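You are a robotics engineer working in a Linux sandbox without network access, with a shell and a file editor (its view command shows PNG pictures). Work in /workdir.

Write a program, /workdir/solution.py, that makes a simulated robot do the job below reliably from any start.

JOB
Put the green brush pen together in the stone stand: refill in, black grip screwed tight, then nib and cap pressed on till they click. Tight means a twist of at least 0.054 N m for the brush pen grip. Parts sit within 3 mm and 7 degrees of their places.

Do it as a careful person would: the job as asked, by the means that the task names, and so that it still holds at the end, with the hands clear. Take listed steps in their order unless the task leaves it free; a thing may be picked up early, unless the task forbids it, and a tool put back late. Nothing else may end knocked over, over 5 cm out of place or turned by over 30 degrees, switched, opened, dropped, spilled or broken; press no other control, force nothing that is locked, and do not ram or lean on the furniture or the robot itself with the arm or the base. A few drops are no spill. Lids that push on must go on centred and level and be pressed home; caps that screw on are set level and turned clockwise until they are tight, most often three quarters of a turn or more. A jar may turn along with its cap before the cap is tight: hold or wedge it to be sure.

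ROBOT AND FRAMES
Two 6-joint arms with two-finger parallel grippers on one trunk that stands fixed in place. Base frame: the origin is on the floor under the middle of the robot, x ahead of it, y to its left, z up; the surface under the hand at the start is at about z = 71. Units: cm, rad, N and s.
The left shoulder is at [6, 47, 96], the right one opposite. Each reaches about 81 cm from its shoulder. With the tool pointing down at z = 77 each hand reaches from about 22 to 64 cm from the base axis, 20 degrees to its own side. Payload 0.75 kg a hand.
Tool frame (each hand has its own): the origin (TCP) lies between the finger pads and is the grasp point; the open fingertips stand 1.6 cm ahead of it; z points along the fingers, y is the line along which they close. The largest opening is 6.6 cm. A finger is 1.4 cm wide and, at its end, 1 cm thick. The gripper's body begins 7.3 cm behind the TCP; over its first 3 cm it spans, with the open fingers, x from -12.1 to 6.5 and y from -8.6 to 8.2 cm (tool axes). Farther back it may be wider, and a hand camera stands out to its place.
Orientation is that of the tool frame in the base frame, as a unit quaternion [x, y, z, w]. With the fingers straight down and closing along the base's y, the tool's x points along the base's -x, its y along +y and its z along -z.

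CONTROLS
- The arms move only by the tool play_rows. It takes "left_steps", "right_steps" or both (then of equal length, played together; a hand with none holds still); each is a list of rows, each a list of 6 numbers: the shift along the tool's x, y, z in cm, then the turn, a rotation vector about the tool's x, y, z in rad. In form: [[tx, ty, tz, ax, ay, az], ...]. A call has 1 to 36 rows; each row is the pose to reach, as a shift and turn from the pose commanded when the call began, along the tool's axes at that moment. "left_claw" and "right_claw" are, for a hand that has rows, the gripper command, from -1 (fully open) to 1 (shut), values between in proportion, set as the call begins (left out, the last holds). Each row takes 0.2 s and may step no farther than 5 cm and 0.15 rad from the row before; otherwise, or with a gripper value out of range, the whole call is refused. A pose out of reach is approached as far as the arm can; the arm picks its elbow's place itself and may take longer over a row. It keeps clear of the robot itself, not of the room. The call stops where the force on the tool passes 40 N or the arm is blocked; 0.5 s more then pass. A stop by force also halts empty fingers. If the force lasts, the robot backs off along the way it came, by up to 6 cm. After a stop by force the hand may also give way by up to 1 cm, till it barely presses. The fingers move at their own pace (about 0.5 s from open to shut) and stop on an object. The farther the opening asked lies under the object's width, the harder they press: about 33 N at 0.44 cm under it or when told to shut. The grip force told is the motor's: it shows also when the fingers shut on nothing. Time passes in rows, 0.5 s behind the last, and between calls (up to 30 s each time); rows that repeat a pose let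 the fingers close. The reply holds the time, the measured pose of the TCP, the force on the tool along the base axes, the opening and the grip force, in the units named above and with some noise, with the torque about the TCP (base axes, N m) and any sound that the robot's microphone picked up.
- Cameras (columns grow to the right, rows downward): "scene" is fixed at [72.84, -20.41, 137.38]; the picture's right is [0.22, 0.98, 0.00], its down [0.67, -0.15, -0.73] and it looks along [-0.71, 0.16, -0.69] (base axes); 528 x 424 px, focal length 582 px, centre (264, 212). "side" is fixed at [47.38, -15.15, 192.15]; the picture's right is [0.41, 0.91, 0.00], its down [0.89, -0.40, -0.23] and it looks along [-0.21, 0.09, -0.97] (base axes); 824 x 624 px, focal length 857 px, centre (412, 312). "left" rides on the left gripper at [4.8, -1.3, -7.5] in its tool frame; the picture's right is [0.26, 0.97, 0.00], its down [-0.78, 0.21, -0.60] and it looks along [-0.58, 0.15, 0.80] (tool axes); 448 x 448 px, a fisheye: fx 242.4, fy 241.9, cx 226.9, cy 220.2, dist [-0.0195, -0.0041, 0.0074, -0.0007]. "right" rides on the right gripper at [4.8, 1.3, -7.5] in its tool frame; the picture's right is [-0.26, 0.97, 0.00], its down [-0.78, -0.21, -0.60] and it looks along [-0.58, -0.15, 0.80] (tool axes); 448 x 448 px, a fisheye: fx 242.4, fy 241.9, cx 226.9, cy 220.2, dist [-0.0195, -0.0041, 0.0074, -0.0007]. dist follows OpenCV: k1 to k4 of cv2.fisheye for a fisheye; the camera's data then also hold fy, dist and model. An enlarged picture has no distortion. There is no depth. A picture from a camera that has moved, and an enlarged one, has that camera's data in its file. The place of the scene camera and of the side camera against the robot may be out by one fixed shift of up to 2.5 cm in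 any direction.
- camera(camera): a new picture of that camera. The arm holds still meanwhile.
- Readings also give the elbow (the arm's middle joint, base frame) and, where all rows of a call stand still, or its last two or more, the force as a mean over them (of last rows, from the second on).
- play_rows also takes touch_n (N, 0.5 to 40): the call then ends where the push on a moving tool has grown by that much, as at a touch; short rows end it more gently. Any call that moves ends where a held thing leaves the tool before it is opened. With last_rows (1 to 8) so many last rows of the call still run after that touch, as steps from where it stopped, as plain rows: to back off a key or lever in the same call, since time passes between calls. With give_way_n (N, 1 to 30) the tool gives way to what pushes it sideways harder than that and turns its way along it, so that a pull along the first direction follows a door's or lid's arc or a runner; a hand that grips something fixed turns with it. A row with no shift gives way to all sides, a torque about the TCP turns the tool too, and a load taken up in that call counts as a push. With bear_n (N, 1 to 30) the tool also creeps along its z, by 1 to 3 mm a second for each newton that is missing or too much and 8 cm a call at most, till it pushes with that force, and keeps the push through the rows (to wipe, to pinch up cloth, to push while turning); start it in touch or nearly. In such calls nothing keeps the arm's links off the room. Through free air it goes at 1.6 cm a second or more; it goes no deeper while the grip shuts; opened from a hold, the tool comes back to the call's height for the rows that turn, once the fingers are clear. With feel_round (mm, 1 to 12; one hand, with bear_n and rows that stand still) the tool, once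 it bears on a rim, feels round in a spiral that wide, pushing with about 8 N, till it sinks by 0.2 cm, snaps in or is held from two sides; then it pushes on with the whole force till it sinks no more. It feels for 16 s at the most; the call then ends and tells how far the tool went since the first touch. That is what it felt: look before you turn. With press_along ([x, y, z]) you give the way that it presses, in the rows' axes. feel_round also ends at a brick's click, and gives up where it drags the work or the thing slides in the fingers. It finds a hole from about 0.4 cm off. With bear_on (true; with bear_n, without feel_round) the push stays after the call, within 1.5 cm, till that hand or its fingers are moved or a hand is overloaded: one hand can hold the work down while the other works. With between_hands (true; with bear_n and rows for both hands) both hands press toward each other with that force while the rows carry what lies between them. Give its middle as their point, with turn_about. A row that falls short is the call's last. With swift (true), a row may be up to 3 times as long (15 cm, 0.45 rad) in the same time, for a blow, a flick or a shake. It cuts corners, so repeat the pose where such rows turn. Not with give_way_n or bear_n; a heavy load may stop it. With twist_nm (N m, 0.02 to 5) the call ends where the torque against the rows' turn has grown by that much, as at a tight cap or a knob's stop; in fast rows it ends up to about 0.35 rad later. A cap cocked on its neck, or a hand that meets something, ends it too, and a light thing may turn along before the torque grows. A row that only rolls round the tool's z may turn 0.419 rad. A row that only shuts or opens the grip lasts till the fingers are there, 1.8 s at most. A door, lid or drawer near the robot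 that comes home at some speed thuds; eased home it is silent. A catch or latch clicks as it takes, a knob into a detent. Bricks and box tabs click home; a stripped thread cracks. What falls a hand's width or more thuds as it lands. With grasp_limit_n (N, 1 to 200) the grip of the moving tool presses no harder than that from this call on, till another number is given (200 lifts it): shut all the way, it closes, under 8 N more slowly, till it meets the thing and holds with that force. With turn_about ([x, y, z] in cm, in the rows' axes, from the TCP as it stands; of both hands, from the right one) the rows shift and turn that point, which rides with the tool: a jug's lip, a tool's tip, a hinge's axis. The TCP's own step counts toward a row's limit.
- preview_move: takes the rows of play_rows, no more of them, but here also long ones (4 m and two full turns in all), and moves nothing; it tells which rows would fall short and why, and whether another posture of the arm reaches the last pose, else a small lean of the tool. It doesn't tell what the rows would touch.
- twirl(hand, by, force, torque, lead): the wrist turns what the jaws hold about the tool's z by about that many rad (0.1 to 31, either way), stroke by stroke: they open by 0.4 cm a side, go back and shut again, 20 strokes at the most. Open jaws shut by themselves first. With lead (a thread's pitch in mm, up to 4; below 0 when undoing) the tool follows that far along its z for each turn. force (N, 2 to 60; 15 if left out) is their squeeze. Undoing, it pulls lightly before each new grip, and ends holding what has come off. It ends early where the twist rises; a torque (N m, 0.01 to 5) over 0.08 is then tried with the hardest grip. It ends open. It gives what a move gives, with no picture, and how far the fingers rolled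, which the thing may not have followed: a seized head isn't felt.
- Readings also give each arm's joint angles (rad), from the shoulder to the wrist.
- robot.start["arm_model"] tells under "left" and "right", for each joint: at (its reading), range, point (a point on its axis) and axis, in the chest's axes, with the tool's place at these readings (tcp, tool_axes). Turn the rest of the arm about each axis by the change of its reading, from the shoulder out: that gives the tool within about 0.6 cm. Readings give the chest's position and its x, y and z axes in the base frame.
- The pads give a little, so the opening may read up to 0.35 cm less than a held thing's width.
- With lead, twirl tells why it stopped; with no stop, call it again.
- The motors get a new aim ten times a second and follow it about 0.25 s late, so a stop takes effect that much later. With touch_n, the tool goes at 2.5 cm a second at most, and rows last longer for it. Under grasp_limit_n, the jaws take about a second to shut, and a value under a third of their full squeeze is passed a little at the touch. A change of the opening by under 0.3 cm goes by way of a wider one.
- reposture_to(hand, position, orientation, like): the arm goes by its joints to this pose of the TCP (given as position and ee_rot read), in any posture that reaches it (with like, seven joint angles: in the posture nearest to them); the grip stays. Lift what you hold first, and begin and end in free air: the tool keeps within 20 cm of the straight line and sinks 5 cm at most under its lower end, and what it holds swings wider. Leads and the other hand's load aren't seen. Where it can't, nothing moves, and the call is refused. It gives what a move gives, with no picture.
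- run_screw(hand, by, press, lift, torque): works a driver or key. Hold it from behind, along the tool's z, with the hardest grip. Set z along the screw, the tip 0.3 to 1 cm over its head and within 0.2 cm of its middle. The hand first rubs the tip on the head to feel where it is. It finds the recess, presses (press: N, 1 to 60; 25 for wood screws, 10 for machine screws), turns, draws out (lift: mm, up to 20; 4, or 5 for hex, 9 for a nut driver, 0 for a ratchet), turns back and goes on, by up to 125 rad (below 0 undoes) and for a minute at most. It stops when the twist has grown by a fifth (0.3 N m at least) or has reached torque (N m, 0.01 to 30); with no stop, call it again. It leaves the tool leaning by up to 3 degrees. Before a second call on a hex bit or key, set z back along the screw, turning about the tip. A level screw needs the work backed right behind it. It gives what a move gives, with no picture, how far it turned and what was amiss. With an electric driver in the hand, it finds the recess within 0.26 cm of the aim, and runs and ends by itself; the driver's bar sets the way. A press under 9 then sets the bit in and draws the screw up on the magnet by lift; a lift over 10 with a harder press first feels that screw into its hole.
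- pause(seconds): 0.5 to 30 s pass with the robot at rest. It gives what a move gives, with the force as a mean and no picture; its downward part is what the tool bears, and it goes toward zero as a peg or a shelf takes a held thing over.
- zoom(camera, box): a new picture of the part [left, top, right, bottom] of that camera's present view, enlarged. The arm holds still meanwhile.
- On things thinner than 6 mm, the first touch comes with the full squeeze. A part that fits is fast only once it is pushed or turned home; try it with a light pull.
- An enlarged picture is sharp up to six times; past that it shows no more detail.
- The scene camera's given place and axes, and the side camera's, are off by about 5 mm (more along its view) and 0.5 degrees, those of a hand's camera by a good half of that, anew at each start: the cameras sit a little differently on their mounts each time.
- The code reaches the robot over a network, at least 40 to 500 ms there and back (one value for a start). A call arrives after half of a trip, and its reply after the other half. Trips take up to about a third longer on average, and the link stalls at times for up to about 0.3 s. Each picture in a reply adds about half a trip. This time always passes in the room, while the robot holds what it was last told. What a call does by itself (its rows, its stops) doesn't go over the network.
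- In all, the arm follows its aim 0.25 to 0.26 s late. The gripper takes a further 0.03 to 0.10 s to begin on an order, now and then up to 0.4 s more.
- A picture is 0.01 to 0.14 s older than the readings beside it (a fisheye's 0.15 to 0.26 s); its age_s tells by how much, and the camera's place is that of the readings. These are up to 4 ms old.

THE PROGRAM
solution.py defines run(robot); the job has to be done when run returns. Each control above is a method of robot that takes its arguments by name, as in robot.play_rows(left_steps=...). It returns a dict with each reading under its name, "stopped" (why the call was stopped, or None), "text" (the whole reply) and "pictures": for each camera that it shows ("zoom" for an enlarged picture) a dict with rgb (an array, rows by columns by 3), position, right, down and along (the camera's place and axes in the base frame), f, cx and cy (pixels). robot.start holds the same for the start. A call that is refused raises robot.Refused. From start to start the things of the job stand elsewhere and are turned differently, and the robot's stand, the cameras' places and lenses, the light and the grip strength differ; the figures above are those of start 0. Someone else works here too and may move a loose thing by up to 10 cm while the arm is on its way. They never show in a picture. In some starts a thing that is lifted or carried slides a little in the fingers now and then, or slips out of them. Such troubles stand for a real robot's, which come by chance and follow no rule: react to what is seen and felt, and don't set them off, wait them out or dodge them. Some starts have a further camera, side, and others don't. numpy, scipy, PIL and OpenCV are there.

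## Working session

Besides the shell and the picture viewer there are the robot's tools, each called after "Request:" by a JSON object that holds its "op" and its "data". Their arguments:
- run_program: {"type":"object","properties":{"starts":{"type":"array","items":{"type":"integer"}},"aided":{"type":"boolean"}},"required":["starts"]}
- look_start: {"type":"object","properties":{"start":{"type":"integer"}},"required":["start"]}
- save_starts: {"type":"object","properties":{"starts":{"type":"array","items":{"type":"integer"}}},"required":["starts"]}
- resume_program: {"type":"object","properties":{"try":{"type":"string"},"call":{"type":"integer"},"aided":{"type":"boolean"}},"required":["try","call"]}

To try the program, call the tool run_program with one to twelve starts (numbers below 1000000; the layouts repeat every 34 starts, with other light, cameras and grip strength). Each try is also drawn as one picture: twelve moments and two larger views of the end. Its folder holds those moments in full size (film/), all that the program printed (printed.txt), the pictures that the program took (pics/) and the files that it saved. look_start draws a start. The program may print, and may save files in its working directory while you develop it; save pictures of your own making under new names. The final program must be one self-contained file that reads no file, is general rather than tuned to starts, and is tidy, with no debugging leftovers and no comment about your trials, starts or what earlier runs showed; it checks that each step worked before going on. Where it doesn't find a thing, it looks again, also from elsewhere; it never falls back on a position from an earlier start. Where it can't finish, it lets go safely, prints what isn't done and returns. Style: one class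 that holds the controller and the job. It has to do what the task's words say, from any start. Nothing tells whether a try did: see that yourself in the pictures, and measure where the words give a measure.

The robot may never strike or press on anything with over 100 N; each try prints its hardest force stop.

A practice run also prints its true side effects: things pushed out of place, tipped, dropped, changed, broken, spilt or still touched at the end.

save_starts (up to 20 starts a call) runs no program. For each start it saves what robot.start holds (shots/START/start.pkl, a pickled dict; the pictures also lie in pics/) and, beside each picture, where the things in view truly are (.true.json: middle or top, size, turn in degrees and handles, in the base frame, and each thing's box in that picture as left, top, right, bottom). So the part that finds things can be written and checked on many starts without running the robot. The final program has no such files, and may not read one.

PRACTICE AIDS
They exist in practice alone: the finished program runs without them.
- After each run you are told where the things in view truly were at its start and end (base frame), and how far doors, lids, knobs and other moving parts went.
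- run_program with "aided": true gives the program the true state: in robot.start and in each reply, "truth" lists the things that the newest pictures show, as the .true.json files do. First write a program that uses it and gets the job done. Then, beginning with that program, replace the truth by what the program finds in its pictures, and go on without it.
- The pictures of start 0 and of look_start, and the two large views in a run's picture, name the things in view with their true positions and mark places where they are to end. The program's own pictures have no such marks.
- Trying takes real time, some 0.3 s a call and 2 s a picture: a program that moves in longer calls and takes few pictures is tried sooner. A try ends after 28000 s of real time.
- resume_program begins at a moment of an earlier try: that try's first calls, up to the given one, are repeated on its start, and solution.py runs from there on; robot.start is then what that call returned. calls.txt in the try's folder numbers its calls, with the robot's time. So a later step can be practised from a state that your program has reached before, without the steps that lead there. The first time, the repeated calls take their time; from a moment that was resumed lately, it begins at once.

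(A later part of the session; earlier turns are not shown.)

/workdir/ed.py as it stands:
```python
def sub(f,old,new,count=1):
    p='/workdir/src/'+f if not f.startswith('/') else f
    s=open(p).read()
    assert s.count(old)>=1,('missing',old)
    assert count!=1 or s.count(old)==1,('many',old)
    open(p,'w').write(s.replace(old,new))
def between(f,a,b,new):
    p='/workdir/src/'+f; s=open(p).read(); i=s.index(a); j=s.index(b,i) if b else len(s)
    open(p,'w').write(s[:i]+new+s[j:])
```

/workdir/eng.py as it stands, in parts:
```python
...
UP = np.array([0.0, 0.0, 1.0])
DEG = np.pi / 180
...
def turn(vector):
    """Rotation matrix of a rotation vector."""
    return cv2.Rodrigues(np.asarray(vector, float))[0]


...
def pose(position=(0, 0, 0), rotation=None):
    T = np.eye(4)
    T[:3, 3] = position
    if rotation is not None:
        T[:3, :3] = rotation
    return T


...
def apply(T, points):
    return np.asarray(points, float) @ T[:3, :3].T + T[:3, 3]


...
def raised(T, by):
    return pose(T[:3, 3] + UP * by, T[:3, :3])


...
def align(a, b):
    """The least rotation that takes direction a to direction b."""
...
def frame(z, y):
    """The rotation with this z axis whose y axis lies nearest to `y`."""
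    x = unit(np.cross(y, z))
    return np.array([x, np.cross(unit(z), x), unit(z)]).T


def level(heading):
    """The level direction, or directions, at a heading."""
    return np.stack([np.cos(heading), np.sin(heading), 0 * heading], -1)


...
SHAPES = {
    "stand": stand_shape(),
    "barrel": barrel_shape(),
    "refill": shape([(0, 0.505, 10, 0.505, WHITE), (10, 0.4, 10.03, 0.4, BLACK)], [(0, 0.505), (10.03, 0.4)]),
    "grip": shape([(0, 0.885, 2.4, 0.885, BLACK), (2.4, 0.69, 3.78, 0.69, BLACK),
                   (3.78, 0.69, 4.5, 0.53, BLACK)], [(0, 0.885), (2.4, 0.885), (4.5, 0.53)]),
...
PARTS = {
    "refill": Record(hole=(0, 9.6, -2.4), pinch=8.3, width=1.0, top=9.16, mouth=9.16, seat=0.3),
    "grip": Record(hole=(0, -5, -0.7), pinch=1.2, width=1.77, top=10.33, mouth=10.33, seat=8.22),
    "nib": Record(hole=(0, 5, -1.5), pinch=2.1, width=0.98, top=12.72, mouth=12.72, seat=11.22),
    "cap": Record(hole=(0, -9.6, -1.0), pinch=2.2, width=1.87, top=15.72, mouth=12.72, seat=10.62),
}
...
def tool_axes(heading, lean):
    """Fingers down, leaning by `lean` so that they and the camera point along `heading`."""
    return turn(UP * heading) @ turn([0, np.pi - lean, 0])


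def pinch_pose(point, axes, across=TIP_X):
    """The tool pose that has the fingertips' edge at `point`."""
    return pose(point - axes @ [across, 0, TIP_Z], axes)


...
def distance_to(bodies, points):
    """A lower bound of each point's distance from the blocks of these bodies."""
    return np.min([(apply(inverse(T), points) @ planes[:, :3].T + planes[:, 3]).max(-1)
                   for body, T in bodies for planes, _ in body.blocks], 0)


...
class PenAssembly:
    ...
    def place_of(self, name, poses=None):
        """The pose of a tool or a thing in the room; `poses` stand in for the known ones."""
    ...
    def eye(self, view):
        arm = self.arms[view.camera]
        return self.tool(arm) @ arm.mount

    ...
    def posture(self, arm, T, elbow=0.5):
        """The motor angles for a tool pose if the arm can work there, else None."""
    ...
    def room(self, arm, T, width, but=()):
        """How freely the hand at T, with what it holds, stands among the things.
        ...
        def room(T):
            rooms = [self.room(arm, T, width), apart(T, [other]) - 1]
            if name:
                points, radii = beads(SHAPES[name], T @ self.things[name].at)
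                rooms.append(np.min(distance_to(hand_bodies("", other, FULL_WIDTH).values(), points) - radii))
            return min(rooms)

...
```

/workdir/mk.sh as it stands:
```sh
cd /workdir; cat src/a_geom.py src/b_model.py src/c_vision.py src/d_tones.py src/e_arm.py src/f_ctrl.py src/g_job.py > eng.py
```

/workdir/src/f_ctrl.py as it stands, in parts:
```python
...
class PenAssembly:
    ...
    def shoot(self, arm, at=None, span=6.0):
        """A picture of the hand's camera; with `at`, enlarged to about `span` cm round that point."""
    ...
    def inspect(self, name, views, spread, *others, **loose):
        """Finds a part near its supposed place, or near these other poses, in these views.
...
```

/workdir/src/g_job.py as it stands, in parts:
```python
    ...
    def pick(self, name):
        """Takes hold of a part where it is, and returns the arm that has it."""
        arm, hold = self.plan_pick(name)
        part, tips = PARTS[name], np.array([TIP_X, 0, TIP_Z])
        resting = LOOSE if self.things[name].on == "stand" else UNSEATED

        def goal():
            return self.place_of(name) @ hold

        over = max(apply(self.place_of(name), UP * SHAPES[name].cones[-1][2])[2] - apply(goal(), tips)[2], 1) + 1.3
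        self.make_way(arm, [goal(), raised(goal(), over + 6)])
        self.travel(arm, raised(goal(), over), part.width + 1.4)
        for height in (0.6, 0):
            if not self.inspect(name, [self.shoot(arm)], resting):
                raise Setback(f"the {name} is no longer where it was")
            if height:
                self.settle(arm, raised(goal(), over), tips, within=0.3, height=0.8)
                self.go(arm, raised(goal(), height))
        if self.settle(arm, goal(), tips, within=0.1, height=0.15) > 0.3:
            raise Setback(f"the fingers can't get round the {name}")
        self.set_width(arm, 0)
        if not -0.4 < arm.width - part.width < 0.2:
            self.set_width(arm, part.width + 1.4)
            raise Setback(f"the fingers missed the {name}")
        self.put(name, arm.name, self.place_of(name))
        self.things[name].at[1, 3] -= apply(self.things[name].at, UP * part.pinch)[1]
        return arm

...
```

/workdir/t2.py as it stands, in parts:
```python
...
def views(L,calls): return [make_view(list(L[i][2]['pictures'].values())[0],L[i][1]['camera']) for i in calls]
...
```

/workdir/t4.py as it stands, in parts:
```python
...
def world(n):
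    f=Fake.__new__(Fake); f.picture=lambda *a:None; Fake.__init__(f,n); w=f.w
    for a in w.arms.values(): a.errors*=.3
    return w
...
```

```bash
cd /workdir; cat src/f_ctrl.py | sed -n 346,660p
```

```text
                arm.errors[12:] += gap(moved[arm.name], self.tool(arm))
                arm.cov = P - gain @ (np.eye(6) - result.cov[mine, mine]) @ gain.T
                arm.seen_at = forward(arm, arm.q)[0]
            for name in loose:
                self.things[name].at = moved[name]
        return result

    def inspect(self, name, views, spread, *others, **loose):
        """Finds a part near its supposed place, or near these other poses, in these views.
        Gives the share of its edges that are seen, or 0 if it isn't there."""
        thing = self.things[name]
        before = thing.at
        self.measure(views, **{name: np.minimum(spread, PINCHED)}, **loose)
        fitted, thing.at = thing.at, before
        supposed = self.place_of(name)
        T, _ = hunt(self.grounds(views, name), SHAPES[name], supposed, PARTS[name].pinch, spread, self.rng)
        guesses = [{name: at} for at in (fitted, before @ inverse(supposed) @ T, *others)]
        result = self.measure(views, guesses, **{name: spread}, **loose)
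        part, count = share(result, body=name)
        if result.good and part > 0.48 and count > 10:
            return part
        thing.at = before
        return 0

    def spot_stand(self, view):
        """Where the stand is by this view alone, or None. The green barrel gives it away."""
        arm, eye = self.arms[view.camera], self.eye(view)
        hands = {key: body for key, body in self.scene().items() if key not in self.things}
        feet = np.array(list(product(np.arange(18, 70, 0.5), np.arange(-40, 40, 0.5), [TABLE_Z + STAND_HEIGHT])))
        posts = best_places([backdrop(view, eye, hands, arm.table)], POST, feet, np.tile(UP, (len(feet), 1)), 3)
        trials = []
        for post, heading in product(posts, np.arange(0, 360, 10) * DEG):
            T = post @ pose(rotation=turn(UP * heading))
            edges = visible_edges(view, eye, self.scene({"stand": T}), list(self.things), step=7)
            if len(edges.owner) > 20:
                trials.append((contrast(view, edges, edges.pixels, edges.normals, 4), T))
        spread = np.array([0.8, 0.8, 1.5, 3 * DEG, 3 * DEG, 5 * DEG])
        best, found = 0.7, None
        for _, T in sorted(trials, key=lambda trial: -trial[0])[:4]:
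            scene, about = self.scene({"stand": T}), pose(T[:3, 3])

            def moved(x):
                return nudge(about, x) @ inverse(about) @ eye

            def arrange(x):
                shift = moved(x) @ inverse(eye)
                return {arm.name: moved(x)}, {**scene, **{key: (body, shift @ at) for key, (body, at) in hands.items()}}

            start = shake_fit(view, eye, scene, list(self.things), T[:3, 3], np.diag(spread ** 2), self.rng)
            result = fit([view], arrange, spread, list(self.things), start)
            part, count = share(result, body="stand")
            if part > best and count > 50 and share(result, body="barrel")[0] > 0.5:
                best, found = part, eye @ inverse(moved(result.x)) @ T
        return found

    def find_stand(self, views):
        """Sets the stand's place from these views; tells whether any shows it."""
        found = [T for T in map(self.spot_stand, views) if T is not None]
        if found:
            mean = np.mean(found, 0)
            self.things["stand"].at = pose([*mean[:2, 3], TABLE_Z + STAND_HEIGHT], frame(UP, mean[:3, 1]))
            for arm in self.arms.values():
                arm.cov[12:, 12:] += np.diag([0.3, 0.3, 0.3, 0.005, 0.005, 0.01]) ** 2
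        return bool(found)

    def resting_places(self, name, middle, reach):
        """Feet and axes of the ways in which a part may stand or lie near `middle`."""
        stand, length = self.place_of("stand"), SHAPES[name].cones[-1][2]
        offsets = np.arange(-reach, reach, 0.5)
        spots = np.array(list(product(middle[0] + offsets, middle[1] + offsets, [stand[2, 3] - 0.1])))
        spots[distance_to([(SHAPES["stand"], stand)], spots) > 0, 2] -= STAND_HEIGHT - 0.1
        ways = level(np.arange(0, 2 * np.pi, 1.5 / length))
        lying = spots[:, None] + UP * PARTS[name].width / 2 - ways * length / 2
        return (np.vstack([spots, lying.reshape(-1, 3)]),
                np.vstack([np.tile(UP, (len(spots), 1)), np.tile(ways, (len(spots), 1))]))

    def confirm(self, name, T):
        """Looks closely whether a part rests near T, and notes its place if so."""
        body = SHAPES[name]
        half = body.cones[-1][2] / 2
        self.things.pop(name, None)
        views = [self.shoot(arm, apply(T, UP * half), 14) for arm in self.arms.values()]
        grounds, trials = self.grounds(views, name), []
        for way in [T] if T[2, 2] > 0.7 else [T, T @ pose(UP * 2 * half, turn([np.pi, 0, 0]))]:
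            way, score = hunt(grounds, body, way, half, ASTRAY, self.rng)
            self.put(name, "stand", way)
            trials.append((self.inspect(name, views, LOOSE) if score > 0.15 else 0, self.things.pop(name)))
        seen, thing = max(trials, key=lambda trial: trial[0])
        if seen:
            self.things[name] = thing
        return bool(seen)

    def search(self, name, views, middle, reach):
        """Looks for a part anywhere near `middle`, and then closely at the likeliest places."""
        body, grounds = SHAPES[name], self.grounds(views, name)
        places = best_places(grounds, body, *self.resting_places(name, middle, reach), 8)
        places.append(self.place_of("stand") @ pose(PARTS[name].hole))
        found = sorted((hunt(grounds, body, T, body.cones[-1][2] / 2, ASTRAY, self.rng) for T in places),
                       key=lambda place: -place[1])
        return any(score > 0.15 and self.confirm(name, T) for T, score in found[:3])

    # ------------------------------------------------------------ planning

    def bearing(self, arm, point):
        """The heading from the arm's shoulder to a point."""
        way = np.asarray(point) - arm.points[SHOULDER] - arm.errors[12:15]
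        return np.arctan2(way[1], way[0])

    def posture(self, arm, T, elbow=0.5):
        """The motor angles for a tool pose if the arm can work there, else None."""
        seed = arm.zero.copy()
        seed[1:] = 0.4, 1.4, 0, 1.0, 0
        home = forward(arm, seed)[0]
        seed[WAIST] += (self.bearing(arm, T[:3, 3]) - self.bearing(arm, home[:3, 3])) * arm.axes[WAIST][2]
        home = forward(arm, seed)[0]
        rest = home[:3, :3].T @ align(T[:3, 2], home[:3, 2]) @ T[:3, :3]
        seed[ROLL] += np.arctan2(rest[1, 0], rest[0, 0]) * np.sign(forward(arm, seed)[1][3:, ROLL] @ home[:3, 2])
        q = joints_for(arm, T, seed, arm.errors)
        if q is None:
            return None
        q[ROLL] = (q[ROLL] + np.pi) % (2 * np.pi) - np.pi
        inside = np.all(q > arm.limits[:, 0] + 0.15) and np.all(q < arm.limits[:, 1] - 0.15)
        return q if inside and q[ELBOW] > elbow and q[PITCH] > 0.3 and self.board_room(arm, q) > 2.5 else None

    @staticmethod
    def board_room(arm, q):
        hand = hand_bodies(arm.name, forward(arm, q)[0], FULL_WIDTH).values()
        return distance_to([(BOARD, np.eye(4))], skin(hand)).min()

    def room(self, arm, T, width, but=()):
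        """How freely the hand at T, with what it holds, stands among the things.
        Fingertips may come closer to the stand and the table than the rest."""
        hand = list(hand_bodies(arm.name, T, width).values())
        stand = (SHAPES["stand"], self.place_of("stand"))

        def above(points):
            return np.minimum(distance_to([stand], points), points[:, 2] - stand[1][2, 3] + STAND_HEIGHT)

        rooms = [above(skin(hand[:2])).min() + 0.8, above(skin(hand[2:])).min()]
        balls = {name: beads(SHAPES[name], self.place_of(name, {arm.name: T}))
                 for name in self.things if name != "stand" and name not in but}
        load = balls.pop(self.held_by(arm), None)
        for points, radii in balls.values():
            rooms.append(np.min(distance_to(hand, points) - radii))
            if load:
                rooms.append(np.min(np.linalg.norm(points[:, None] - load[0], axis=2) - radii[:, None] - load[1]))
        if load:
            rooms.append(np.min(above(load[0]) - load[1]))
        return min(rooms)

    def route(self, arm, goal, width):
        """Motor angles of the lowest clear way to a pose, or None."""
        other, name = self.tool(self.other(arm)), self.held_by(arm)

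        def room(T):
            rooms = [self.room(arm, T, width), apart(T, [other]) - 1]
            if name:
                points, radii = beads(SHAPES[name], T @ self.things[name].at)
                rooms.append(np.min(distance_to(hand_bodies("", other, FULL_WIDTH).values(), points) - radii))
            return min(rooms)

        def clear(path, least):
            return path is not None and all(
                room(forward(arm, q, arm.errors)[0]) > least and self.board_room(arm, q) > 1 for q in path)

        here = self.tool(arm)
        leave, enter = min(room(here), 1.2) - 0.4, np.clip(room(goal), 0.4, 1.2) - 0.4
        ups, downs = {0: [arm.q]}, {}
        for height in (0, 2.5, 5, 8, 12, 16):
            up = self.path_to(arm, [raised(here, height)], 1.5)
            if height and clear(up, leave):
                ups[height] = up
            over = self.posture(arm, raised(goal, height), elbow=0.35)
            down = None if over is None else self.path_to(arm, [goal], 1.5, over)
            if clear(down, enter):
                downs[height] = [over, *down] if height else [over]
        for rise, drop in sorted(product(ups, downs), key=sum):
            a, b = ups[rise][-1], downs[drop][0]
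            step = gap(forward(arm, b)[0], forward(arm, a)[0])
            rows = int(max(np.linalg.norm(step[:3]) / 2.5, np.abs(b - a).max() / 0.11)) + 1
            across = list(np.linspace(a, b, rows + 1))
            if clear(across, 1.5):
                return ups[rise][int(not rise):] + across[1:] + downs[drop][1:]
        return None

    def lookout(self, arm, point, swing=0.0, low=0.0, busy=(), margin=4):
        """A pose, clear of the other hand's poses `busy`, from which the camera overlooks `point`."""
        for back, lean in product((18, 15, 21, 11, 25, 29, 33, 37), (22, 10, 34)):
            heading = self.bearing(arm, point) + swing
            T = pose(point - back * level(heading), tool_axes(heading, lean * DEG))
            T[2, 3] = TABLE_Z + STAND_HEIGHT + 18 - low
            if self.posture(arm, T) is not None and apart(T, busy or [self.tool(self.other(arm))]) > margin:
                return T
        raise Setback(f"the {arm.name} hand has no place to look from")

    def watch_pose(self, arm, point, busy):
        """A pose from which the arm's camera sees `point` from the side, clear of the other
        hand's poses `busy`."""
        across, options = busy[0][:3, 1], []
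        for swing, lean, back, high in product(np.arange(-45, 46, 15) * DEG, np.array([35, 25, 15]) * DEG,
                                               (12, 15, 18, 22), (0, 3, 6)):
            heading = self.bearing(arm, point) + swing
            T = raised(pose(point - back * level(heading), tool_axes(heading, lean)), high)
            options.append((back + high - 12 * abs(level(heading) @ across) - 5 * lean + 2 * abs(swing), T))
        for _, T in sorted(options, key=lambda option: option[0]):
            if self.posture(arm, T) is not None and self.room(arm, T, FULL_WIDTH) > 2.5 and apart(T, busy) > 4:
                return T
        raise Setback("there is no place to watch from")

    def best_over_pen(self, arm, name, grasp):
        """The cost and the pose of the best way to hold a part on the pen with this grasp."""
        part = PARTS[name]
        seat = pose(self.on_pen(part.seat))
        facing = np.arctan2(*-(inverse(grasp)[:3, :3] @ [0.1, 0, -1])[1::-1])
        options = []
        for swing in np.arange(-60, 61, 15) * DEG:
            T = seat @ pose(rotation=turn(UP * (self.bearing(arm, seat[:3, 3]) + swing - facing))) @ inverse(grasp)
            low, high = (self.posture(arm, raised(T, height), elbow) for height, elbow in
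                         ((part.mouth - part.seat, 0.75), (part.top - part.seat + 2.5, 0.55)))
            if low is not None and high is not None and self.posture(arm, T) is not None:
                options.append((strain(low) + 0.3 * strain(high), T))
        for cost, T in sorted(options, key=lambda option: option[0]):
            if self.room(arm, T, part.width + 1.3, but=["barrel", *self.mounted(), name]) > 0.6:
                return cost, T
        return np.inf, None

    def spare_places(self, name):
        """Costs and poses of places on the table beside the stand where a part would lie with its
        top toward a shoulder, so that a hand can take it up at a good slant."""
        stand, part, places = self.place_of("stand"), PARTS[name], []
        for spot, swing, taker in product(((9, 0), (9, 7), (9, -7), (8, 13), (8, -13), (0, 17), (0, -17)),
                                          np.arange(-45, 46, 15) * DEG, self.arms.values()):
            point = apply(stand, [*spot, part.width / 2 - STAND_HEIGHT])
            heading = self.bearing(taker, point) + swing
            P = pose(point + level(heading) * part.pinch, frame(-level(heading), np.cross(UP, level(heading))))
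            points, radii = beads(SHAPES[name], P)
            away = distance_to([(SHAPES["stand"], stand)], points) - radii
            takes = [pinch_pose(point, tool_axes(heading + off * DEG, 33 * DEG)) for off in (0, -10, 10)]
            q = self.posture(taker, takes[0], elbow=0.7)
            if q is not None and away.min() > 1.8 and all(
                    self.room(taker, T, part.width + 1.3, but=[name]) > 0.8 for T in takes):
                places.append((abs(swing) + strain(q) + 0.2 * away.max(), P))
        return sorted(places, key=lambda place: place[0])

    def best_laid_down(self, arm, name, grasp, places):
        """The cost and the pose of the best way to set a part down at one of these places."""
        for (cost, P), flip in product(places, (0, np.pi)):
            T = P @ pose(rotation=turn(UP * flip)) @ inverse(grasp)
            if (T[2, 2] < -0.5 and all(self.posture(arm, raised(T, height)) is not None for height in (0, 8))
                    and self.room(arm, T, PARTS[name].width + 1.3, but=[name]) > 0.6):
                return cost, T
        return np.inf, None

    def pinches(self, arm, name):
        """Tool poses that pinch a part where it is, grouped by their slant against the part."""
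        P = self.place_of(name)
        point, axis = apply(P, UP * PARTS[name].pinch), P[:3, 2]
        if axis[2] > 0.7:
            for slant in np.arange(0, 51, 10) * DEG:
                headings = self.bearing(arm, point) + np.arange(-75, 76, 15) * DEG
                yield slant, [pinch_pose(point, align(UP, axis) @ tool_axes(h, slant)) for h in headings]
        else:
            for slant, flip in product(np.array([40, 48, 54, 60, 75, 90, 105, 120, 135]) * DEG, (0, np.pi)):
                axes = frame(axis, np.cross(UP, axis)) @ tool_axes(0, slant) @ turn(UP * flip)
                yield slant, [pinch_pose(point, turn(axis * tip * DEG) @ axes) for tip in (0, 8, -8)]

    def plan_pick(self, name):
        """The arm, and its pose against the part, that serve best to pick it up and bring it on."""
        width, plans = PARTS[name].width + 1.3, []
        for arm in self.arms.values():
            for slant, poses in self.pinches(arm, name):
                picks = []
                for T in poses:
                    q = self.posture(arm, T, elbow=0.6)
                    if q is not None and self.posture(arm, raised(T, 5)) is not None:
                        room = min(self.room(arm, raised(T, height), width, but=[name]) for height in (0, 3))
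                        if room > 0.4:
                            picks.append((0.6 * strain(q) + 3 * max(1.5 - room, 0), T))
                if picks:
                    cost, T = min(picks, key=lambda pick: pick[0])
                    grasp = inverse(T) @ self.place_of(name)
                    grasp[:3, :3] = frame(grasp[:3, 2], [0, 1, 0])
                    plans.append(Record(cost=cost + 2 * abs(slant - 0.4) + self.rng.uniform(0, 0.3),
                                        arm=arm, T=T, grasp=grasp, slant=slant))
        costs = [plan.cost + self.best_over_pen(plan.arm, name, plan.grasp)[0] if plan.slant < 61 * DEG else np.inf
                 for plan in plans]
        if not np.isfinite(costs).any():
            places = self.spare_places(name)
            costs = [plan.cost + self.best_laid_down(plan.arm, name, plan.grasp, places)[0] for plan in plans]
        if not np.isfinite(costs).any():
            raise Setback(f"no hand can take the {name} where it is")
        plan = plans[np.argmin(costs)]
        return plan.arm, inverse(self.place_of(name)) @ plan.T

    def plan_strokes(self):
        """The arm, its lean, and the headings between which it strokes to screw the grip on.
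        An upright hand needs only roll; it holds the pen near the roll's axis."""
        point, plans = self.on_pen(PARTS["grip"].seat + 1.3), []
        for arm, lean in product(self.arms.values(), np.array([0, 18, 24, 30, 36]) * DEG):
            middle = self.bearing(arm, point)
            for half in np.array([150] if lean == 0 else [60, 50, 40, 30]) * DEG:
                poses = [pinch_pose(point, tool_axes(middle + half * k, lean)) for k in (-1, 0, 1)]
                joints = [self.posture(arm, T, elbow=0.8) for T in poses]
                if all(q is not None for q in joints) and all(
                        self.room(arm, T, 3.4, but=["barrel", *self.mounted()]) > 1 for T in poses):
                    plans.append(Record(cost=4 / half + lean + 0.5 * max(map(strain, joints if lean else joints[1:2])),
                                        arm=arm, lean=lean, first=middle + half, middle=middle, last=middle - half,
                                        tips=np.array([TIP_X if lean else 0.1, 0, TIP_Z])))
        if not plans:
            raise Setback("no hand can turn the grip")
        return min(plans, key=lambda plan: plan.cost)

    def mounted(self):
        return [name for name, thing in self.things.items() if thing.on == "barrel"]
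```

```bash
cd /workdir; cat src/a_geom.py src/b_model.py src/e_arm.py; cat xt.py; cat t4.py
```

```text
"""Puts a brush pen together in its stone stand: refill, grip, nib and cap.

The arms' readings are degrees and millimetres off, so everything fine is measured
by fitting models of the stand, the parts and the fingers to the edges in the
pictures of the two hand cameras. Lengths are in cm, angles in rad, poses are 4 x 4.
"""
from itertools import product
from types import SimpleNamespace as Record

import cv2
import numpy as np
from scipy.spatial import ConvexHull
from scipy.spatial.transform import Rotation

UP = np.array([0.0, 0.0, 1.0])
DEG = np.pi / 180


# ---------------------------------------------------------------- poses

def unit(v):
    v = np.asarray(v, float)
    return v / (np.linalg.norm(v, axis=-1, keepdims=True) + 1e-12)


def turn(vector):
    """Rotation matrix of a rotation vector."""
    return cv2.Rodrigues(np.asarray(vector, float))[0]


def turn_of(matrix):
    return Rotation.from_matrix(matrix[:3, :3]).as_rotvec()


def pose(position=(0, 0, 0), rotation=None):
    T = np.eye(4)
    T[:3, 3] = position
    if rotation is not None:
        T[:3, :3] = rotation
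    return T


def inverse(T):
    return pose(-T[:3, :3].T @ T[:3, 3], T[:3, :3].T)


def apply(T, points):
    return np.asarray(points, float) @ T[:3, :3].T + T[:3, 3]


def nudge(T, step):
    """T shifted by step[:3] and turned about its own origin by step[3:], in the outer axes."""
    return pose(T[:3, 3] + step[:3], turn(step[3:]) @ T[:3, :3])


def raised(T, by):
    return pose(T[:3, 3] + UP * by, T[:3, :3])


def gap(A, B):
    """The step that nudges B onto A."""
    return np.r_[A[:3, 3] - B[:3, 3], turn_of(A[:3, :3] @ B[:3, :3].T)]


def align(a, b):
    """The least rotation that takes direction a to direction b."""
    a, b = unit(a), unit(b)
    axis = np.cross(a, b)
    if np.linalg.norm(axis) < 1e-9 and a @ b < 0:
        axis = np.cross(a, [0.36, 0.48, 0.8])
    return turn(unit(axis) * np.arccos(np.clip(a @ b, -1, 1)))


def frame(z, y):
    """The rotation with this z axis whose y axis lies nearest to `y`."""
    x = unit(np.cross(y, z))
    return np.array([x, np.cross(unit(z), x), unit(z)]).T


def level(heading):
    """The level direction, or directions, at a heading."""
    return np.stack([np.cos(heading), np.sin(heading), 0 * heading], -1)


# ---------------------------------------------------------------- shapes

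TABLE, STONE, GREEN, BRASS, BLACK, WHITE, METAL = range(7)
COLOURS = [(150, 152, 155), (125, 112, 98), (28, 75, 45), (135, 100, 35), (26, 25, 25),
           (165, 160, 155), (32, 32, 33)]
TIP_X, TIP_Z = 0.36, 1.44            # middle of the fingertips' edge in the tool frame
FULL_WIDTH = 6.6
TABLE_Z, STAND_HEIGHT = 71.0, 4.6


def shape(cones=(), rims=(), blocks=(), lines=(), sparse=1.0):
    """A body of cones (z0, r0, z1, r1, material) and convex blocks (corners, material), with
    the rims (z, r) and straight lines that show as edges."""
    skin = {tuple(np.add(a, b) / 2) for corners, _ in blocks for a in corners for b in corners}
    return Record(cones=list(cones), rims=list(rims), lines=list(lines), sparse=sparse, skin=np.array(list(skin)),
                  blocks=[(np.unique(ConvexHull(c).equations.round(6), axis=0), m) for c, m in blocks])


def box(xs, ys, zs):
    return [(x, y, z) for x in xs for y in ys for z in zs]


def prism(corners, z0, z1):
    """Corners and edges of an upright prism; the lower ring's edges come first."""
    low, high = ([(x, y, z) for x, y in corners] for z in (z0, z1))
    rings = [(ring[i - 1], ring[i]) for ring in (low, high) for i in range(len(corners))]
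    return low + high, rings + list(zip(low, high))


def stand_shape():
    """The stand, with its origin on top at the barrel's hole and the groove on its -x side."""
    corners, lines = prism([(-7.6, -12), (3.6, -12), (3.6, 12), (-7.6, 12)], -STAND_HEIGHT, 0)
    groove = [(-5 + end * 1.03 * np.cos(a), end * (8.85 + 1.03 * np.sin(a)), 0)
              for end in (1, -1) for a in np.linspace(0, np.pi, 7)]
    lines = lines[4:] + [(groove[i - 1], groove[i]) for i in range(len(groove))]
    return shape(blocks=[(corners, STONE)], lines=lines, sparse=1.5)


def barrel_shape():
    corners, lines = prism([(0.9 * np.cos(a), 0.9 * np.sin(a)) for a in np.arange(6) * np.pi / 3], 0, 8.22)
    return shape([(8.22, 0.68, 9.16, 0.68, BRASS)], [(8.22, 0.68), (9.16, 0.68)], [(corners, GREEN)], lines[6:])


def finger_shape(side):
    """A finger, from the plane of its tip's inner edge."""
    tip = [(x, side * y, TIP_Z) for x, y in ((-0.13, -0.02), (0.85, -0.02), (0.85, 0.13), (-0.13, 0.13))]
    waist = [(x, side * y, -3.5) for x, y in ((-1.93, 0.48), (1.81, 0.48), (1.81, 2.35), (-1.93, 2.35))]
    root = box((-3.2, 2.6), (side * 0.7, side * 3.1), (-7.3, -5.0))
    lines = [(tip[i - 1], tip[i]) for i in range(4)]
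    lines += [(a, 0.3 * np.array(a) + 0.7 * np.array(b)) for a, b in zip(tip, waist)]
    return shape(blocks=[(tip + waist, METAL), (waist + root, METAL)], lines=lines)


SHAPES = {
    "stand": stand_shape(),
    "barrel": barrel_shape(),
    "refill": shape([(0, 0.505, 10, 0.505, WHITE), (10, 0.4, 10.03, 0.4, BLACK)], [(0, 0.505), (10.03, 0.4)]),
    "grip": shape([(0, 0.885, 2.4, 0.885, BLACK), (2.4, 0.69, 3.78, 0.69, BLACK),
                   (3.78, 0.69, 4.5, 0.53, BLACK)], [(0, 0.885), (2.4, 0.885), (4.5, 0.53)]),
    "nib": shape([(0, 0.29, 1.5, 0.29, WHITE), (1.5, 0.49, 2.55, 0.49, BRASS),
                  (2.55, 0.49, 2.75, 0.39, BRASS), (2.75, 0.28, 3.15, 0.325, BLACK),
                  (3.15, 0.325, 3.75, 0.23, BLACK), (3.75, 0.23, 4.5, 0.02, BLACK)],
                 [(0, 0.26), (1.5, 0.49), (2.55, 0.49), (2.75, 0.28)]),
    "cap": shape([(0, 0.935, 0.2, 0.935, GREEN), (0.2, 0.94, 0.52, 0.94, BRASS), (0.52, 0.935, 5.58, 0.935, GREEN)],
                 [(0, 0.935), (0.2, 0.94), (0.52, 0.94), (5.58, 0.9)]),
}
FINGERS = {side: finger_shape(side) for side in (1, -1)}
PALM = shape(blocks=[(corners, METAL) for corners in (
    box((-3.7, 1.9), (-8.5, 8.5), (-11, -7.3)), box((1.9, 6.5), (-2.3, 2.3), (-10.2, -7.3)),
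    box((-12.2, -3.7), (-2.6, 2.6), (-14.7, -9)), box((-4.2, 3), (-3.2, 3.2), (-23, -10)))])
BOARD = shape(blocks=[(box((-20, 18.5), (-60, 60), (79, 85)), METAL)])      # the arms stand on it
POST = shape([(0, 0.85, 5.4, 0.85, GREEN), (5.4, 0.68, 6.35, 0.68, BRASS)])  # what shows of the barrel
BARREL_HOLE = pose([0, 0, -2.8])
THREAD_LEAD = 0.15 / (2 * np.pi)     # cm per rad
TIGHT = 0.07                         # N m, with a margin over the 0.054 that are asked for

# For each part, in the order of the job: where its foot stands in the stand, how far above the
# foot it is pinched and how thick it is there; and, as heights on the barrel, the top of the pen
# before the part goes on, the mouth that it has to find, and where its foot ends up.
PARTS = {
    "refill": Record(hole=(0, 9.6, -2.4), pinch=8.3, width=1.0, top=9.16, mouth=9.16, seat=0.3),
    "grip": Record(hole=(0, -5, -0.7), pinch=1.2, width=1.77, top=10.33, mouth=10.33, seat=8.22),
    "nib": Record(hole=(0, 5, -1.5), pinch=2.1, width=0.98, top=12.72, mouth=12.72, seat=11.22),
    "cap": Record(hole=(0, -9.6, -1.0), pinch=2.2, width=1.87, top=15.72, mouth=12.72, seat=10.62),
}
# ---------------------------------------------------------------- arms

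HANDS = ("left", "right")
JOINTS = [0, 1, 3, 4, 5, 6]
WAIST, SHOULDER, ELBOW, FOREARM, PITCH, ROLL = range(6)
STIFFNESS = np.array([100, 140, 177, 30, 60, 10.0])                        # N m / rad
# How far a joint's command must lead it before friction lets it go back or forward.
LEADS = np.array([[-3.5, -38, -12, -3.5, -6.5, -6], [3.5, -2, 4, 3.5, 2, 6]]) * 1e-3
LEAD_RANGE = np.array([4, 22, 9, 5, 6, 4]) * 1e-3
LEARNING = np.array([0.4, 0.8, 0.3, 0.3, 0.3, 0.2])
# Prior errors of an arm: joint zeros, shift and turn at the tool, shift and turn in the room.
ARM_ERRORS = np.r_[np.array([2, 2, 2, 3.5, 3, 2]) * DEG, [0.08] * 3, [0.3 * DEG] * 3,
                   [1.5] * 3, np.array([0.4, 0.4, 3]) * DEG]


def make_arm(name, start):
    model = start["arm_model"][name]
    chest = pose(start["chest position"], Rotation.from_matrix(np.array(start["chest axes"]).T).as_matrix())
    rest = pose(model["tcp"], Rotation.from_matrix(np.array(model["tool_axes"]).T).as_matrix())
    read = read_pose(start, name)
    view = make_view(start["pictures"][name], name)
    return Record(name=name, zero=np.array(model["at"])[JOINTS], limits=np.array(model["range"])[JOINTS],
                  axes=unit(np.array(model["axis"])[JOINTS]) @ chest[:3, :3].T,
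                  points=apply(chest, np.array(model["point"])[JOINTS]), rest=chest @ rest,
                  command=read, stopped="", leads=LEADS.copy(), errors=np.zeros(18), cov=np.diag(ARM_ERRORS ** 2),
                  mount=inverse(read) @ view.given, first_view=view, table=table_tone(view), seen_at=read)


def read_pose(reply, name):
    return pose(reply[name + "_position"], Rotation.from_quat(reply[name + "_ee_rot"]).as_matrix())


def forward(arm, q, errors=None):
    """The tool's pose and Jacobian at motor angles q: as read, or with `errors` as it truly is."""
    T = np.eye(4)
    axes, points = [], []
    for axis, point, by in zip(arm.axes, arm.points, q - arm.zero + (0 if errors is None else errors[:6])):
        axes.append(T[:3, :3] @ axis)
        points.append(apply(T, point))
        R = turn(axis * by)
        T = T @ pose(point - R @ point, R)
    T = T @ arm.rest
    jacobian = np.vstack([np.cross(axes, T[:3, 3] - np.array(points)).T, np.array(axes).T])
    if errors is not None:
        T = nudge(T @ nudge(np.eye(4), errors[6:12]), errors[12:])
    return T, jacobian


def joints_for(arm, T, q, errors=None):
    """The motor angles near q that give the pose T, or None where there are none."""
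    scale = np.array([1, 1, 1, 20, 20, 20.0])
    for _ in range(40):
        here, jacobian = forward(arm, q, errors)
        miss, J = gap(T, here) * scale, jacobian * scale[:, None]
        if np.abs(miss).max() < 1e-3:
            return q
        step = np.linalg.solve(J.T @ J + 0.02 * np.eye(6), J.T @ miss)
        q = q + step / max(1, np.abs(step).max() / 0.4)
    return None


def read_joints(arm, reply):
    """The motor angles that agree best with both the angles and the tool pose of a reply."""
    q = np.array(reply[arm.name + "_joint angles"])[JOINTS]
    T, jacobian = forward(arm, q)
    trust = 0.0008 / np.array([0.012] * 3 + [0.001] * 3)
    J = jacobian * trust[:, None]
    return q + np.linalg.solve(J.T @ J + np.eye(6), J.T @ (gap(read_pose(reply, arm.name), T) * trust))


def strain(q):
    """How badly a posture suits fine work: a stretched elbow and a straight wrist are erratic."""
    return (12 * max(1.2 - q[ELBOW], 0) + 6 * max(0.7 - q[PITCH], 0) + abs(q[FOREARM])
            + max(abs(q[ROLL]) - 1.6, 0))


def tool_axes(heading, lean):
    """Fingers down, leaning by `lean` so that they and the camera point along `heading`."""
    return turn(UP * heading) @ turn([0, np.pi - lean, 0])


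def pinch_pose(point, axes, across=TIP_X):
    """The tool pose that has the fingertips' edge at `point`."""
    return pose(point - axes @ [across, 0, TIP_Z], axes)


def claw(width):
    return float(np.clip(1 - 2 * width / FULL_WIDTH, -1, 1))


def hand_bodies(name, T, width):
    bodies = {(name, side): (FINGERS[side], T @ pose([0, side * width / 2, 0])) for side in FINGERS}
    bodies[name, 0] = (PALM, T)
    return bodies


def distance_to(bodies, points):
    """A lower bound of each point's distance from the blocks of these bodies."""
    return np.min([(apply(inverse(T), points) @ planes[:, :3].T + planes[:, 3]).max(-1)
                   for body, T in bodies for planes, _ in body.blocks], 0)


def beads(body, T):
    """Points along a part's axis, with its radius at each."""
    rows = [(0, 0, z, r) for z0, r0, z1, r1, _ in body.cones
            for z, r in np.linspace((z0, r0), (z1, r1), int((z1 - z0) / 0.5) + 2)]
    if body.blocks:
        rows += [(0, 0, z, 0.9) for z in np.arange(0, 8.3, 0.5)]
    rows = np.array(rows)
    return apply(T, rows[:, :3]), rows[:, 3]


def skin(bodies):
    """Points on and in the blocks of these bodies."""
    return np.vstack([apply(T, body.skin) for body, T in bodies])


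def apart(T, poses):
    """The least room between an open hand at T and a hand at any of these poses."""
    one = list(hand_bodies("", T, FULL_WIDTH).values())
    two = [body for other in poses for body in hand_bodies("", other, FULL_WIDTH).values()]
    return min(distance_to(one, skin(two)).min(), distance_to(two, skin(one)).min())
class Trouble(Dbg):
    fault=None; slid=(); mid=False
    def drop(s,arm):
        n=s.held_by(arm); print(s.n,'## DROP',n,s.fault,s.rel(s.place_of(n))[:3,3]); s.fault=None
        s.call('play_rows',**{arm.name+'_steps':[[0.]*6]*2,arm.name+'_claw':claw(arm.width+1)})
        s.call('play_rows',**{arm.name+'_steps':[[0.]*6]*3,arm.name+'_claw':1.})
        s.check_holds()
    def lift(s,arm,name):
        super().lift(arm,name)
        if s.fault==(name,'low'): s.drop(arm)
        if s.fault==(name,'mid'): s.mid=True
    def follow(s,arm,path,*a,**kw):
        if s.mid and s.held_by(arm) and len(path)>3:
            s.mid=False; super().follow(arm,path[:len(path)*2//3],*a,**kw); s.drop(arm)
        return super().follow(arm,path,*a,**kw)
    def line_up(s,arm,name,height):
        if s.fault==(name,'top'): s.drop(arm)
        if name in s.slid:
            s.slid=[n for n in s.slid if n!=name]; g=np.random.default_rng(s.n); th=s.things[name]; p=pose(UP*PARTS[name].pinch)
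            dz,dx,a=g.uniform(-.8,.8),g.uniform(-.2,.2),g.uniform(-.2,.2); print(s.n,'## SLIDE',name,dz,dx,a/DEG)
            th.at=th.at@p@pose([dx,0,dz],turn([0,a,0]))@inverse(p)
        return super().line_up(arm,name,height)
def run(robot):
    out=sys.stdout; S=int(os.getcwd().split('start')[-1]); k=S//34%12
    s=Trouble(robot); s.fault=(list(PARTS)[k//3],('low','mid','top')[k%3]); f=s.fault; s.slid=[n for n in PARTS if n!=f[0]]
    s.all(True)
    sys.stdout.close(); sys.stdout=out
    L=open('dbg.txt').read().split('\n'); print(f,sum('Setback' in l for l in L),'setbacks;',L[-2][:150])
# planner coverage: parts lying anywhere
from fake import *
LAY={2:0,8:0,1:0,6:0,0:0,11:0,15:0,10:0,3:0,7:0,14:0,13:0,9:0}
def world(n):
    f=Fake.__new__(Fake); f.picture=lambda *a:None; Fake.__init__(f,n); w=f.w
    for a in w.arms.values(): a.errors*=.3
    return w
if __name__=='__main__':
  rng=np.random.default_rng(int(sys.argv[1]))
  for n in map(int,sys.argv[2:]):
    w=world(n); out=[]
    w.things['grip'].at=pose(PARTS['grip'].hole)
    for name,p in PARTS.items():
        t=time.time(); sp=w.spare_places(name); res=''
        for k in range(4):
            xy=rng.uniform([-6,-14],[13,14]); ax=level(rng.uniform(0,7)); L=SHAPES[name].cones[-1][2]
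            on=[distance_to([(SHAPES['stand'],np.eye(4))],np.array([[*(xy+ax[:2]*e*L/2),-1]]))[0] for e in(-1,0,1)]
            if on[1]>0 and min(on)<1: xy[0]=5+L/2
            w.things[name]=Record(on='stand',at=pose(np.r_[xy,p.width/2-(4.6 if on[1]>0 else 0)]-ax*L/2,align(UP,ax)))
            try:
                for hop in range(3):
                    arm,hold=w.plan_pick(name); g=inverse(hold); g[:3,:3]=frame(g[:3,2],[0,1,0]); sl=np.arccos(-g[2,2])/DEG
                    res+=f'{arm.name[0]}{sl:.0f}'+('f' if g[0,2]>0 else '')
                    if sl<62 and w.best_over_pen(arm,name,g)[1] is not None: break
                    T=w.best_laid_down(arm,name,g,sp)[1]; w.put(name,'stand',nudge(T@g,rng.normal(size=6)*[.4,.4,0,0,0,.08])); res+='>'
            except Setback: res+='X(%.0f,%.0f,%.0f)'%(*xy,np.arctan2(ax[1],ax[0])/DEG)
            res+=' '
        out.append(f'{name}[{len(sp)}] {res}')
        w.things[name]=Record(on='barrel',at=pose(UP*p.seat))
    print(n,' | '.join(out),flush=True)
```

```bash
cd /workdir; nproc; cat > /tmp/e1.py <<'EOF'
from ed import *
sub('src/f_ctrl.py','''    def inspect(self, name, views, spread, *others, **loose):
        """Finds a part near its supposed place, or near these other poses, in these views.
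        Gives the share of its edges that are seen, or 0 if it isn't there."""''','''    def inspect(self, name, views, spread, *others, least=0.48, **loose):
        """Finds a part near its supposed place, or near these other poses, in these views.
        Gives the share of its edges that are seen, or 0 if that is under `least`."""''')
sub('src/f_ctrl.py','if result.good and part > 0.48 and count > 10:','if result.good and part > least and count > 10:')
sub('src/g_job.py','if not self.inspect(name, [self.shoot(arm)], resting):','if not self.inspect(name, [self.shoot(arm)], resting, least=0.33):')
EOF
PYTHONPATH=. python /tmp/e1.py; sh mk.sh; (for n in 2 8 1 6; do python t4.py 1 $n > /tmp/t4_$n.txt 2>&1 & done; wait; for n in 0 11 15 10; do python t4.py 1 $n > /tmp/t4_$n.txt 2>&1 & done; wait;  for n in 3 7 14 13 9; do python t4.py 1 $n > /tmp/t4_$n.txt 2>&1 & done; wait); for n in 2 8 1 6 0 11 15 10 3 7 14 13 9; do cat /tmp/t4_$n.txt; done
```

```text
2
Still running in the background as job /tmp/bash_jobs.1000/251ddeca495a (pid 6371).Traceback (most recent call last):
  File "/tmp/e1.py", line 2, in <module>
    sub('src/f_ctrl.py','''    def inspect(self, name, views, spread, *others, **loose):
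    ~~~^^^^^^^^^^^^^^^^^^^^^^^^^^^^^^^^^^^^^^^^^^^^^^^^^^^^^^^^^^^^^^^^^^^^^^^^^^^^^^^^^
            """Finds a part near its supposed place, or near these other poses, in these views.
            ^^^^^^^^^^^^^^^^^^^^^^^^^^^^^^^^^^^^^^^^^^^^^^^^^^^^^^^^^^^^^^^^^^^^^^^^^^^^^^^^^^^
            Gives the share of its edges that are seen, or 0 if it isn't there."""''','''    def inspect(self, name, views, spread, *others, least=0.48, **loose):
            ^^^^^^^^^^^^^^^^^^^^^^^^^^^^^^^^^^^^^^^^^^^^^^^^^^^^^^^^^^^^^^^^^^^^^^^^^^^^^^^^^^^^^^^^^^^^^^^^^^^^^^^^^^^^^^^^^^^^^^^^^^^^^^^^^^^^^^^^^^^^^^^^^^^^^^
            """Finds a part near its supposed place, or near these other poses, in these views.
            ^^^^^^^^^^^^^^^^^^^^^^^^^^^^^^^^^^^^^^^^^^^^^^^^^^^^^^^^^^^^^^^^^^^^^^^^^^^^^^^^^^^
            Gives the share of its edges that are seen, or 0 if that is under `least`."""''')
            ^^^^^^^^^^^^^^^^^^^^^^^^^^^^^^^^^^^^^^^^^^^^^^^^^^^^^^^^^^^^^^^^^^^^^^^^^^^^^^^^^
  File "/workdir/ed.py", line 3, in sub
    s=open(p).read()
      ~~~~^^^
FileNotFoundError: [Errno 2] No such file or directory: '/workdir/src/src/f_ctrl.py'
```

```bash
cd /workdir; cat ed.py; sed -i "s#'src/#'#" /tmp/e1.py; PYTHONPATH=. python /tmp/e1.py; cat /tmp/t4_*.txt
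```

```text
def sub(f,old,new,count=1):
    p='/workdir/src/'+f if not f.startswith('/') else f
    s=open(p).read()
    assert s.count(old)>=1,('missing',old)
    assert count!=1 or s.count(old)==1,('many',old)
    open(p,'w').write(s.replace(old,new))
def between(f,a,b,new):
    p='/workdir/src/'+f; s=open(p).read(); i=s.index(a); j=s.index(b,i) if b else len(s)
    open(p,'w').write(s[:i]+new+s[j:])
0 refill[6] l75f>l54f l75f>l60f X(-2,-7,-59) X(-1,-0,33)  | grip[12] r60f X(-1,-10,29) r40f X(9,3,8)  | nib[11] r48f l105>l60f l90f>l54f l75>l54f  | cap[15] l105>l60f r105>r40f r60f r40 
1 refill[6] l40f l90f>l40f l40f X(3,-10,162)  | grip[13] r48f l40 l60f X(-1,-10,29)  | nib[10] r48f l90>l40f l90>l40f r90>r48f  | cap[16] r54f l60f l105>r54 l75f>l40f 
10 refill[4] X(10,13,58) X(12,-5,170) X(10,-3,-140) r60f  | grip[8] l60f r40 r40f r75>r40f  | nib[8] r90>r40f X(6,10,-122) r60f X(7,7,59)  | cap[12] X(10,5,-44) l48 r90f>r54f r90f>r54f 
11 refill[6] l60f X(12,-5,170) X(10,-3,-140) l75f>l48f  | grip[12] r40 l60f X(12,6,-143) X(-1,-10,29)  | nib[10] r40f X(9,3,8) l54f l90>l54f  | cap[16] l90f>l48f l60f r40f l60f 
15 refill[7] l54 X(12,-5,170) X(10,-3,-140) r60f  | grip[12] l40 r40 r60f l60f  | nib[11] l75f>l40f l90>l40f l40f l60f  | cap[16] l105>l40f l40f l90>l40f r120>r54f 
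2 refill[7] l54 r105>l60f l75f>l48f l75>l40f  | grip[11] r105>l40f l90f>l40f r75>r40f r105>l48f  | nib[11] l90f>l40f l90>l54 l40 r75f>r40f  | cap[16] r40f r75>r60f r105>l48f r90f>r40f 
6 refill[5] X(10,13,58) X(12,-5,170) X(10,-3,-140) l90f>l60f  | grip[10] r40f r60 r60f X(-1,-10,29)  | nib[9] r40f X(9,3,8) r60f r90f>r48f  | cap[14] r90f>r54f r60f r40f l54f 
8 refill[7] l48f X(12,-5,170) X(10,-3,-140) l120f>l60f  | grip[13] r54f l60f l75f>l40f l60f  | nib[13] r90>r60f l48f l105>l40f l54f  | cap[17] X(-6,4,-71) r90f>r40f l75>l40f r60f 
```

```bash
cd /workdir; for n in 3 7 14 13 9; do cat /tmp/t4_$n.txt; done; sh mk.sh; cat > t5.py <<'EOF'
from t4 import *
from collections import Counter
def case(n,name,x,y,a):
    w=world(n); w.things['grip'].at=pose(PARTS['grip'].hole)
    for m,p in PARTS.items():
        if m==name: break
        w.things[m]=Record(on='barrel',at=pose(UP*p.seat))
    p=PARTS[name]; xy=np.array([x,y],float); ax=level(a*DEG); L=SHAPES[name].cones[-1][2]
    on=distance_to([(SHAPES['stand'],np.eye(4))],np.array([[*xy,-1]]))[0]
    w.things[name]=Record(on='stand',at=pose(np.r_[xy,p.width/2-(4.6 if on>0 else 0)]-ax*L/2,align(UP,ax)))
    return w
def why(n,name,x,y,a):
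    w=case(n,name,x,y,a); P=w.place_of(name); point,axis=apply(P,UP*PARTS[name].pinch),P[:3,2]
    print('case',n,name,x,y,a,'point',point.round(1),'axis',axis.round(2))
    for arm in w.arms.values():
        for tip in (-30,-20,-10,0,10,20,30):
            s=''
            for slant in (25,32,40,48,54,60,75,90,105,120,135,150):
                c='.'
                for flip in (0,np.pi):
                    T=pinch_pose(point,turn(axis*tip*DEG)@frame(axis,np.cross(UP,axis))@tool_axes(0,slant*DEG)@turn(UP*flip))
                    if w.posture(arm,T,elbow=.35) is None or w.posture(arm,raised(T,4),elbow=.3) is None: continue
                    r=min(w.room(arm,raised(T,h),PARTS[name].width+1.3,but=[name]) for h in (0,3))
                    full=w.posture(arm,T,elbow=.6) is not None and w.posture(arm,raised(T,5)) is not None
                    c=max(c,('r' if r<.4 else 'z' if full else 'y'))
                s+=c
            print(' ',arm.name[0],'%3d'%tip,s,end='')
        print()
if __name__=='__main__':
    why(11,'refill',12,-5,170); why(11,'refill',10,-3,-140); why(11,'grip',-1,-10,29); why(11,'nib',9,3,8); why(0,'refill',-2,-7,-59); why(10,'nib',6,10,-122); why(10,'cap',10,5,-44); why(8,'cap',-6,4,-71)
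EOF
python t5.py
```

```text
3 refill[5] X(10,13,58) X(12,-5,170) X(10,-3,-140) r60f  | grip[9] l60f r40 r40 r90f>r40f  | nib[9] X(-4,3,-48) X(7,12,16) X(7,-1,25) X(6,10,-122)  | cap[13] r40f X(8,7,59) X(10,5,-44) l40 
7 refill[4] X(10,13,58) X(12,-5,170) X(10,-3,-140) l48f  | grip[10] l40 r40 r40 r90f>r40f  | nib[8] l105>l48f l105f>l48f X(10,5,-44) l40  | cap[15] l75f>l54 r105>r54f X(2,3,10) l105>l60f 
14 refill[6] l60f X(12,-5,170) X(10,-3,-140) l40f  | grip[10] l40 l40 r48f l60f  | nib[10] l75f>l54f l90>l40f l40 l60f  | cap[13] l105>l40f l40f l90>l40f l120>l40f 
13 refill[2] X(10,13,58) X(12,-5,170) X(10,-3,-140) r40  | grip[8] l48 r40 r40f r90>r40f  | nib[8] r90>r40f X(6,10,-122) r60f X(7,7,59)  | cap[12] X(10,5,-44) l48 r90>r40f r105f>r40f 
9 refill[3] X(10,13,58) X(12,-5,170) X(10,-3,-140) r60f  | grip[9] l40 r60f r40 X(-1,-0,33)  | nib[7] X(12,6,-143) X(-1,-10,29) r48f X(9,3,8)  | cap[12] r40 l90>l60f l90f>l60f X(10,11,-171) 
case 11 refill 12 -5 170 point [47.8 -6.4 71.5] axis [-0.98  0.17  0.  ]
  l -30 ............  l -20 ............  l -10 ............  l   0 ............  l  10 ............  l  20 ............  l  30 ............
  r -30 .rrrr..zz...  r -20 .rrrrrrz....  r -10 .rrrrrrz....  r   0 ..rrrrr.....  r  10 ............  r  20 ............  r  30 ............
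case 11 refill 10 -3 -140 point [46.5 -7.1 71.5] axis [-0.77 -0.64  0.  ]
  l -30 ............  l -20 ............  l -10 ............  l   0 ............  l  10 ............  l  20 ............  l  30 ............
  r -30 .rrrrzz.....  r -20 ..r..rz.....  r -10 ......r.....  r   0 ......r.....  r  10 .rr..rr.....  r  20 rrrrrrr.....  r  30 rrrrrrr.....
case 11 grip -1 -10 29 point [ 37.1 -12.5  76.5] axis [0.87 0.48 0.  ]
  l -30 ......rrz...  l -20 ............  l -10 ............  l   0 ............  l  10 ............  l  20 ............  l  30 ............
  r -30 ......rrzz..  r -20 ......rrzzz.  r -10 .....rrrzzz.  r   0 .....zzzz.z.  r  10 .....zzzr...  r  20 .....rrrz...  r  30 .....rrrzz..
case 11 nib 9 3 8 point [47.9  1.  71.5] axis [0.99 0.14 0.  ]
  l -30 .......zz.r.  l -20 .......zzrr.  l -10 ........rrr.  l   0 ............  l  10 ............  l  20 ............  l  30 ............
  r -30 ............  r -20 ............  r -10 ............  r   0 ............  r  10 .........rr.  r  20 ........rrr.  r  30 ........r.r.
case 0 refill -2 -7 -59 point [ 38.7 -16.8  76.1] axis [ 0.52 -0.86  0.  ]
  l -30 ............  l -20 ............  l -10 ............  l   0 ............  l  10 ............  l  20 ............  l  30 ............
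  r -30 rrrrrrrrrr..  r -20 rrrrrrrrrrr.  r -10 rrrrrrrrrrrr  r   0 rrrrrrrrrrrr  r  10 rrrrrrrrrrrr  r  20 rrrrrrrrrrrr  r  30 rrrrrr..rr..
case 10 nib 6 10 -122 point [50.1 -1.9 71.5] axis [-0.53 -0.85  0.  ]
  l -30 ............  l -20 ............  l -10 ............  l   0 ............  l  10 ............  l  20 ............  l  30 ........z...
  r -30 .rrr........  r -20 rrrrrr......  r -10 rrrrrr......  r   0 rr..rr......  r  10 .....r......  r  20 .....r......  r  30 ..rrrr......
case 10 cap 10 5 -44 point [53.6 -6.6 71.9] axis [ 0.72 -0.69  0.  ]
  l -30 ............  l -20 ............  l -10 ............  l   0 ............  l  10 ............  l  20 ............  l  30 ............
  r -30 ............  r -20 ............  r -10 ............  r   0 ............  r  10 ............  r  20 .......zr...  r  30 ......rrrr..
case 8 cap -6 4 -71 point [27.8  2.6 76.5] axis [ 0.33 -0.95  0.  ]
  l -30 ......rrzz..  l -20 ......rr....  l -10 ............  l   0 ............  l  10 ............  l  20 ............  l  30 ............
  r -30 rrrrrr......  r -20 rrrrrrr.....  r -10 rrrrrrrr....  r   0 rrrrrr......  r  10 rrr.........  r  20 r...........  r  30 r...........
```

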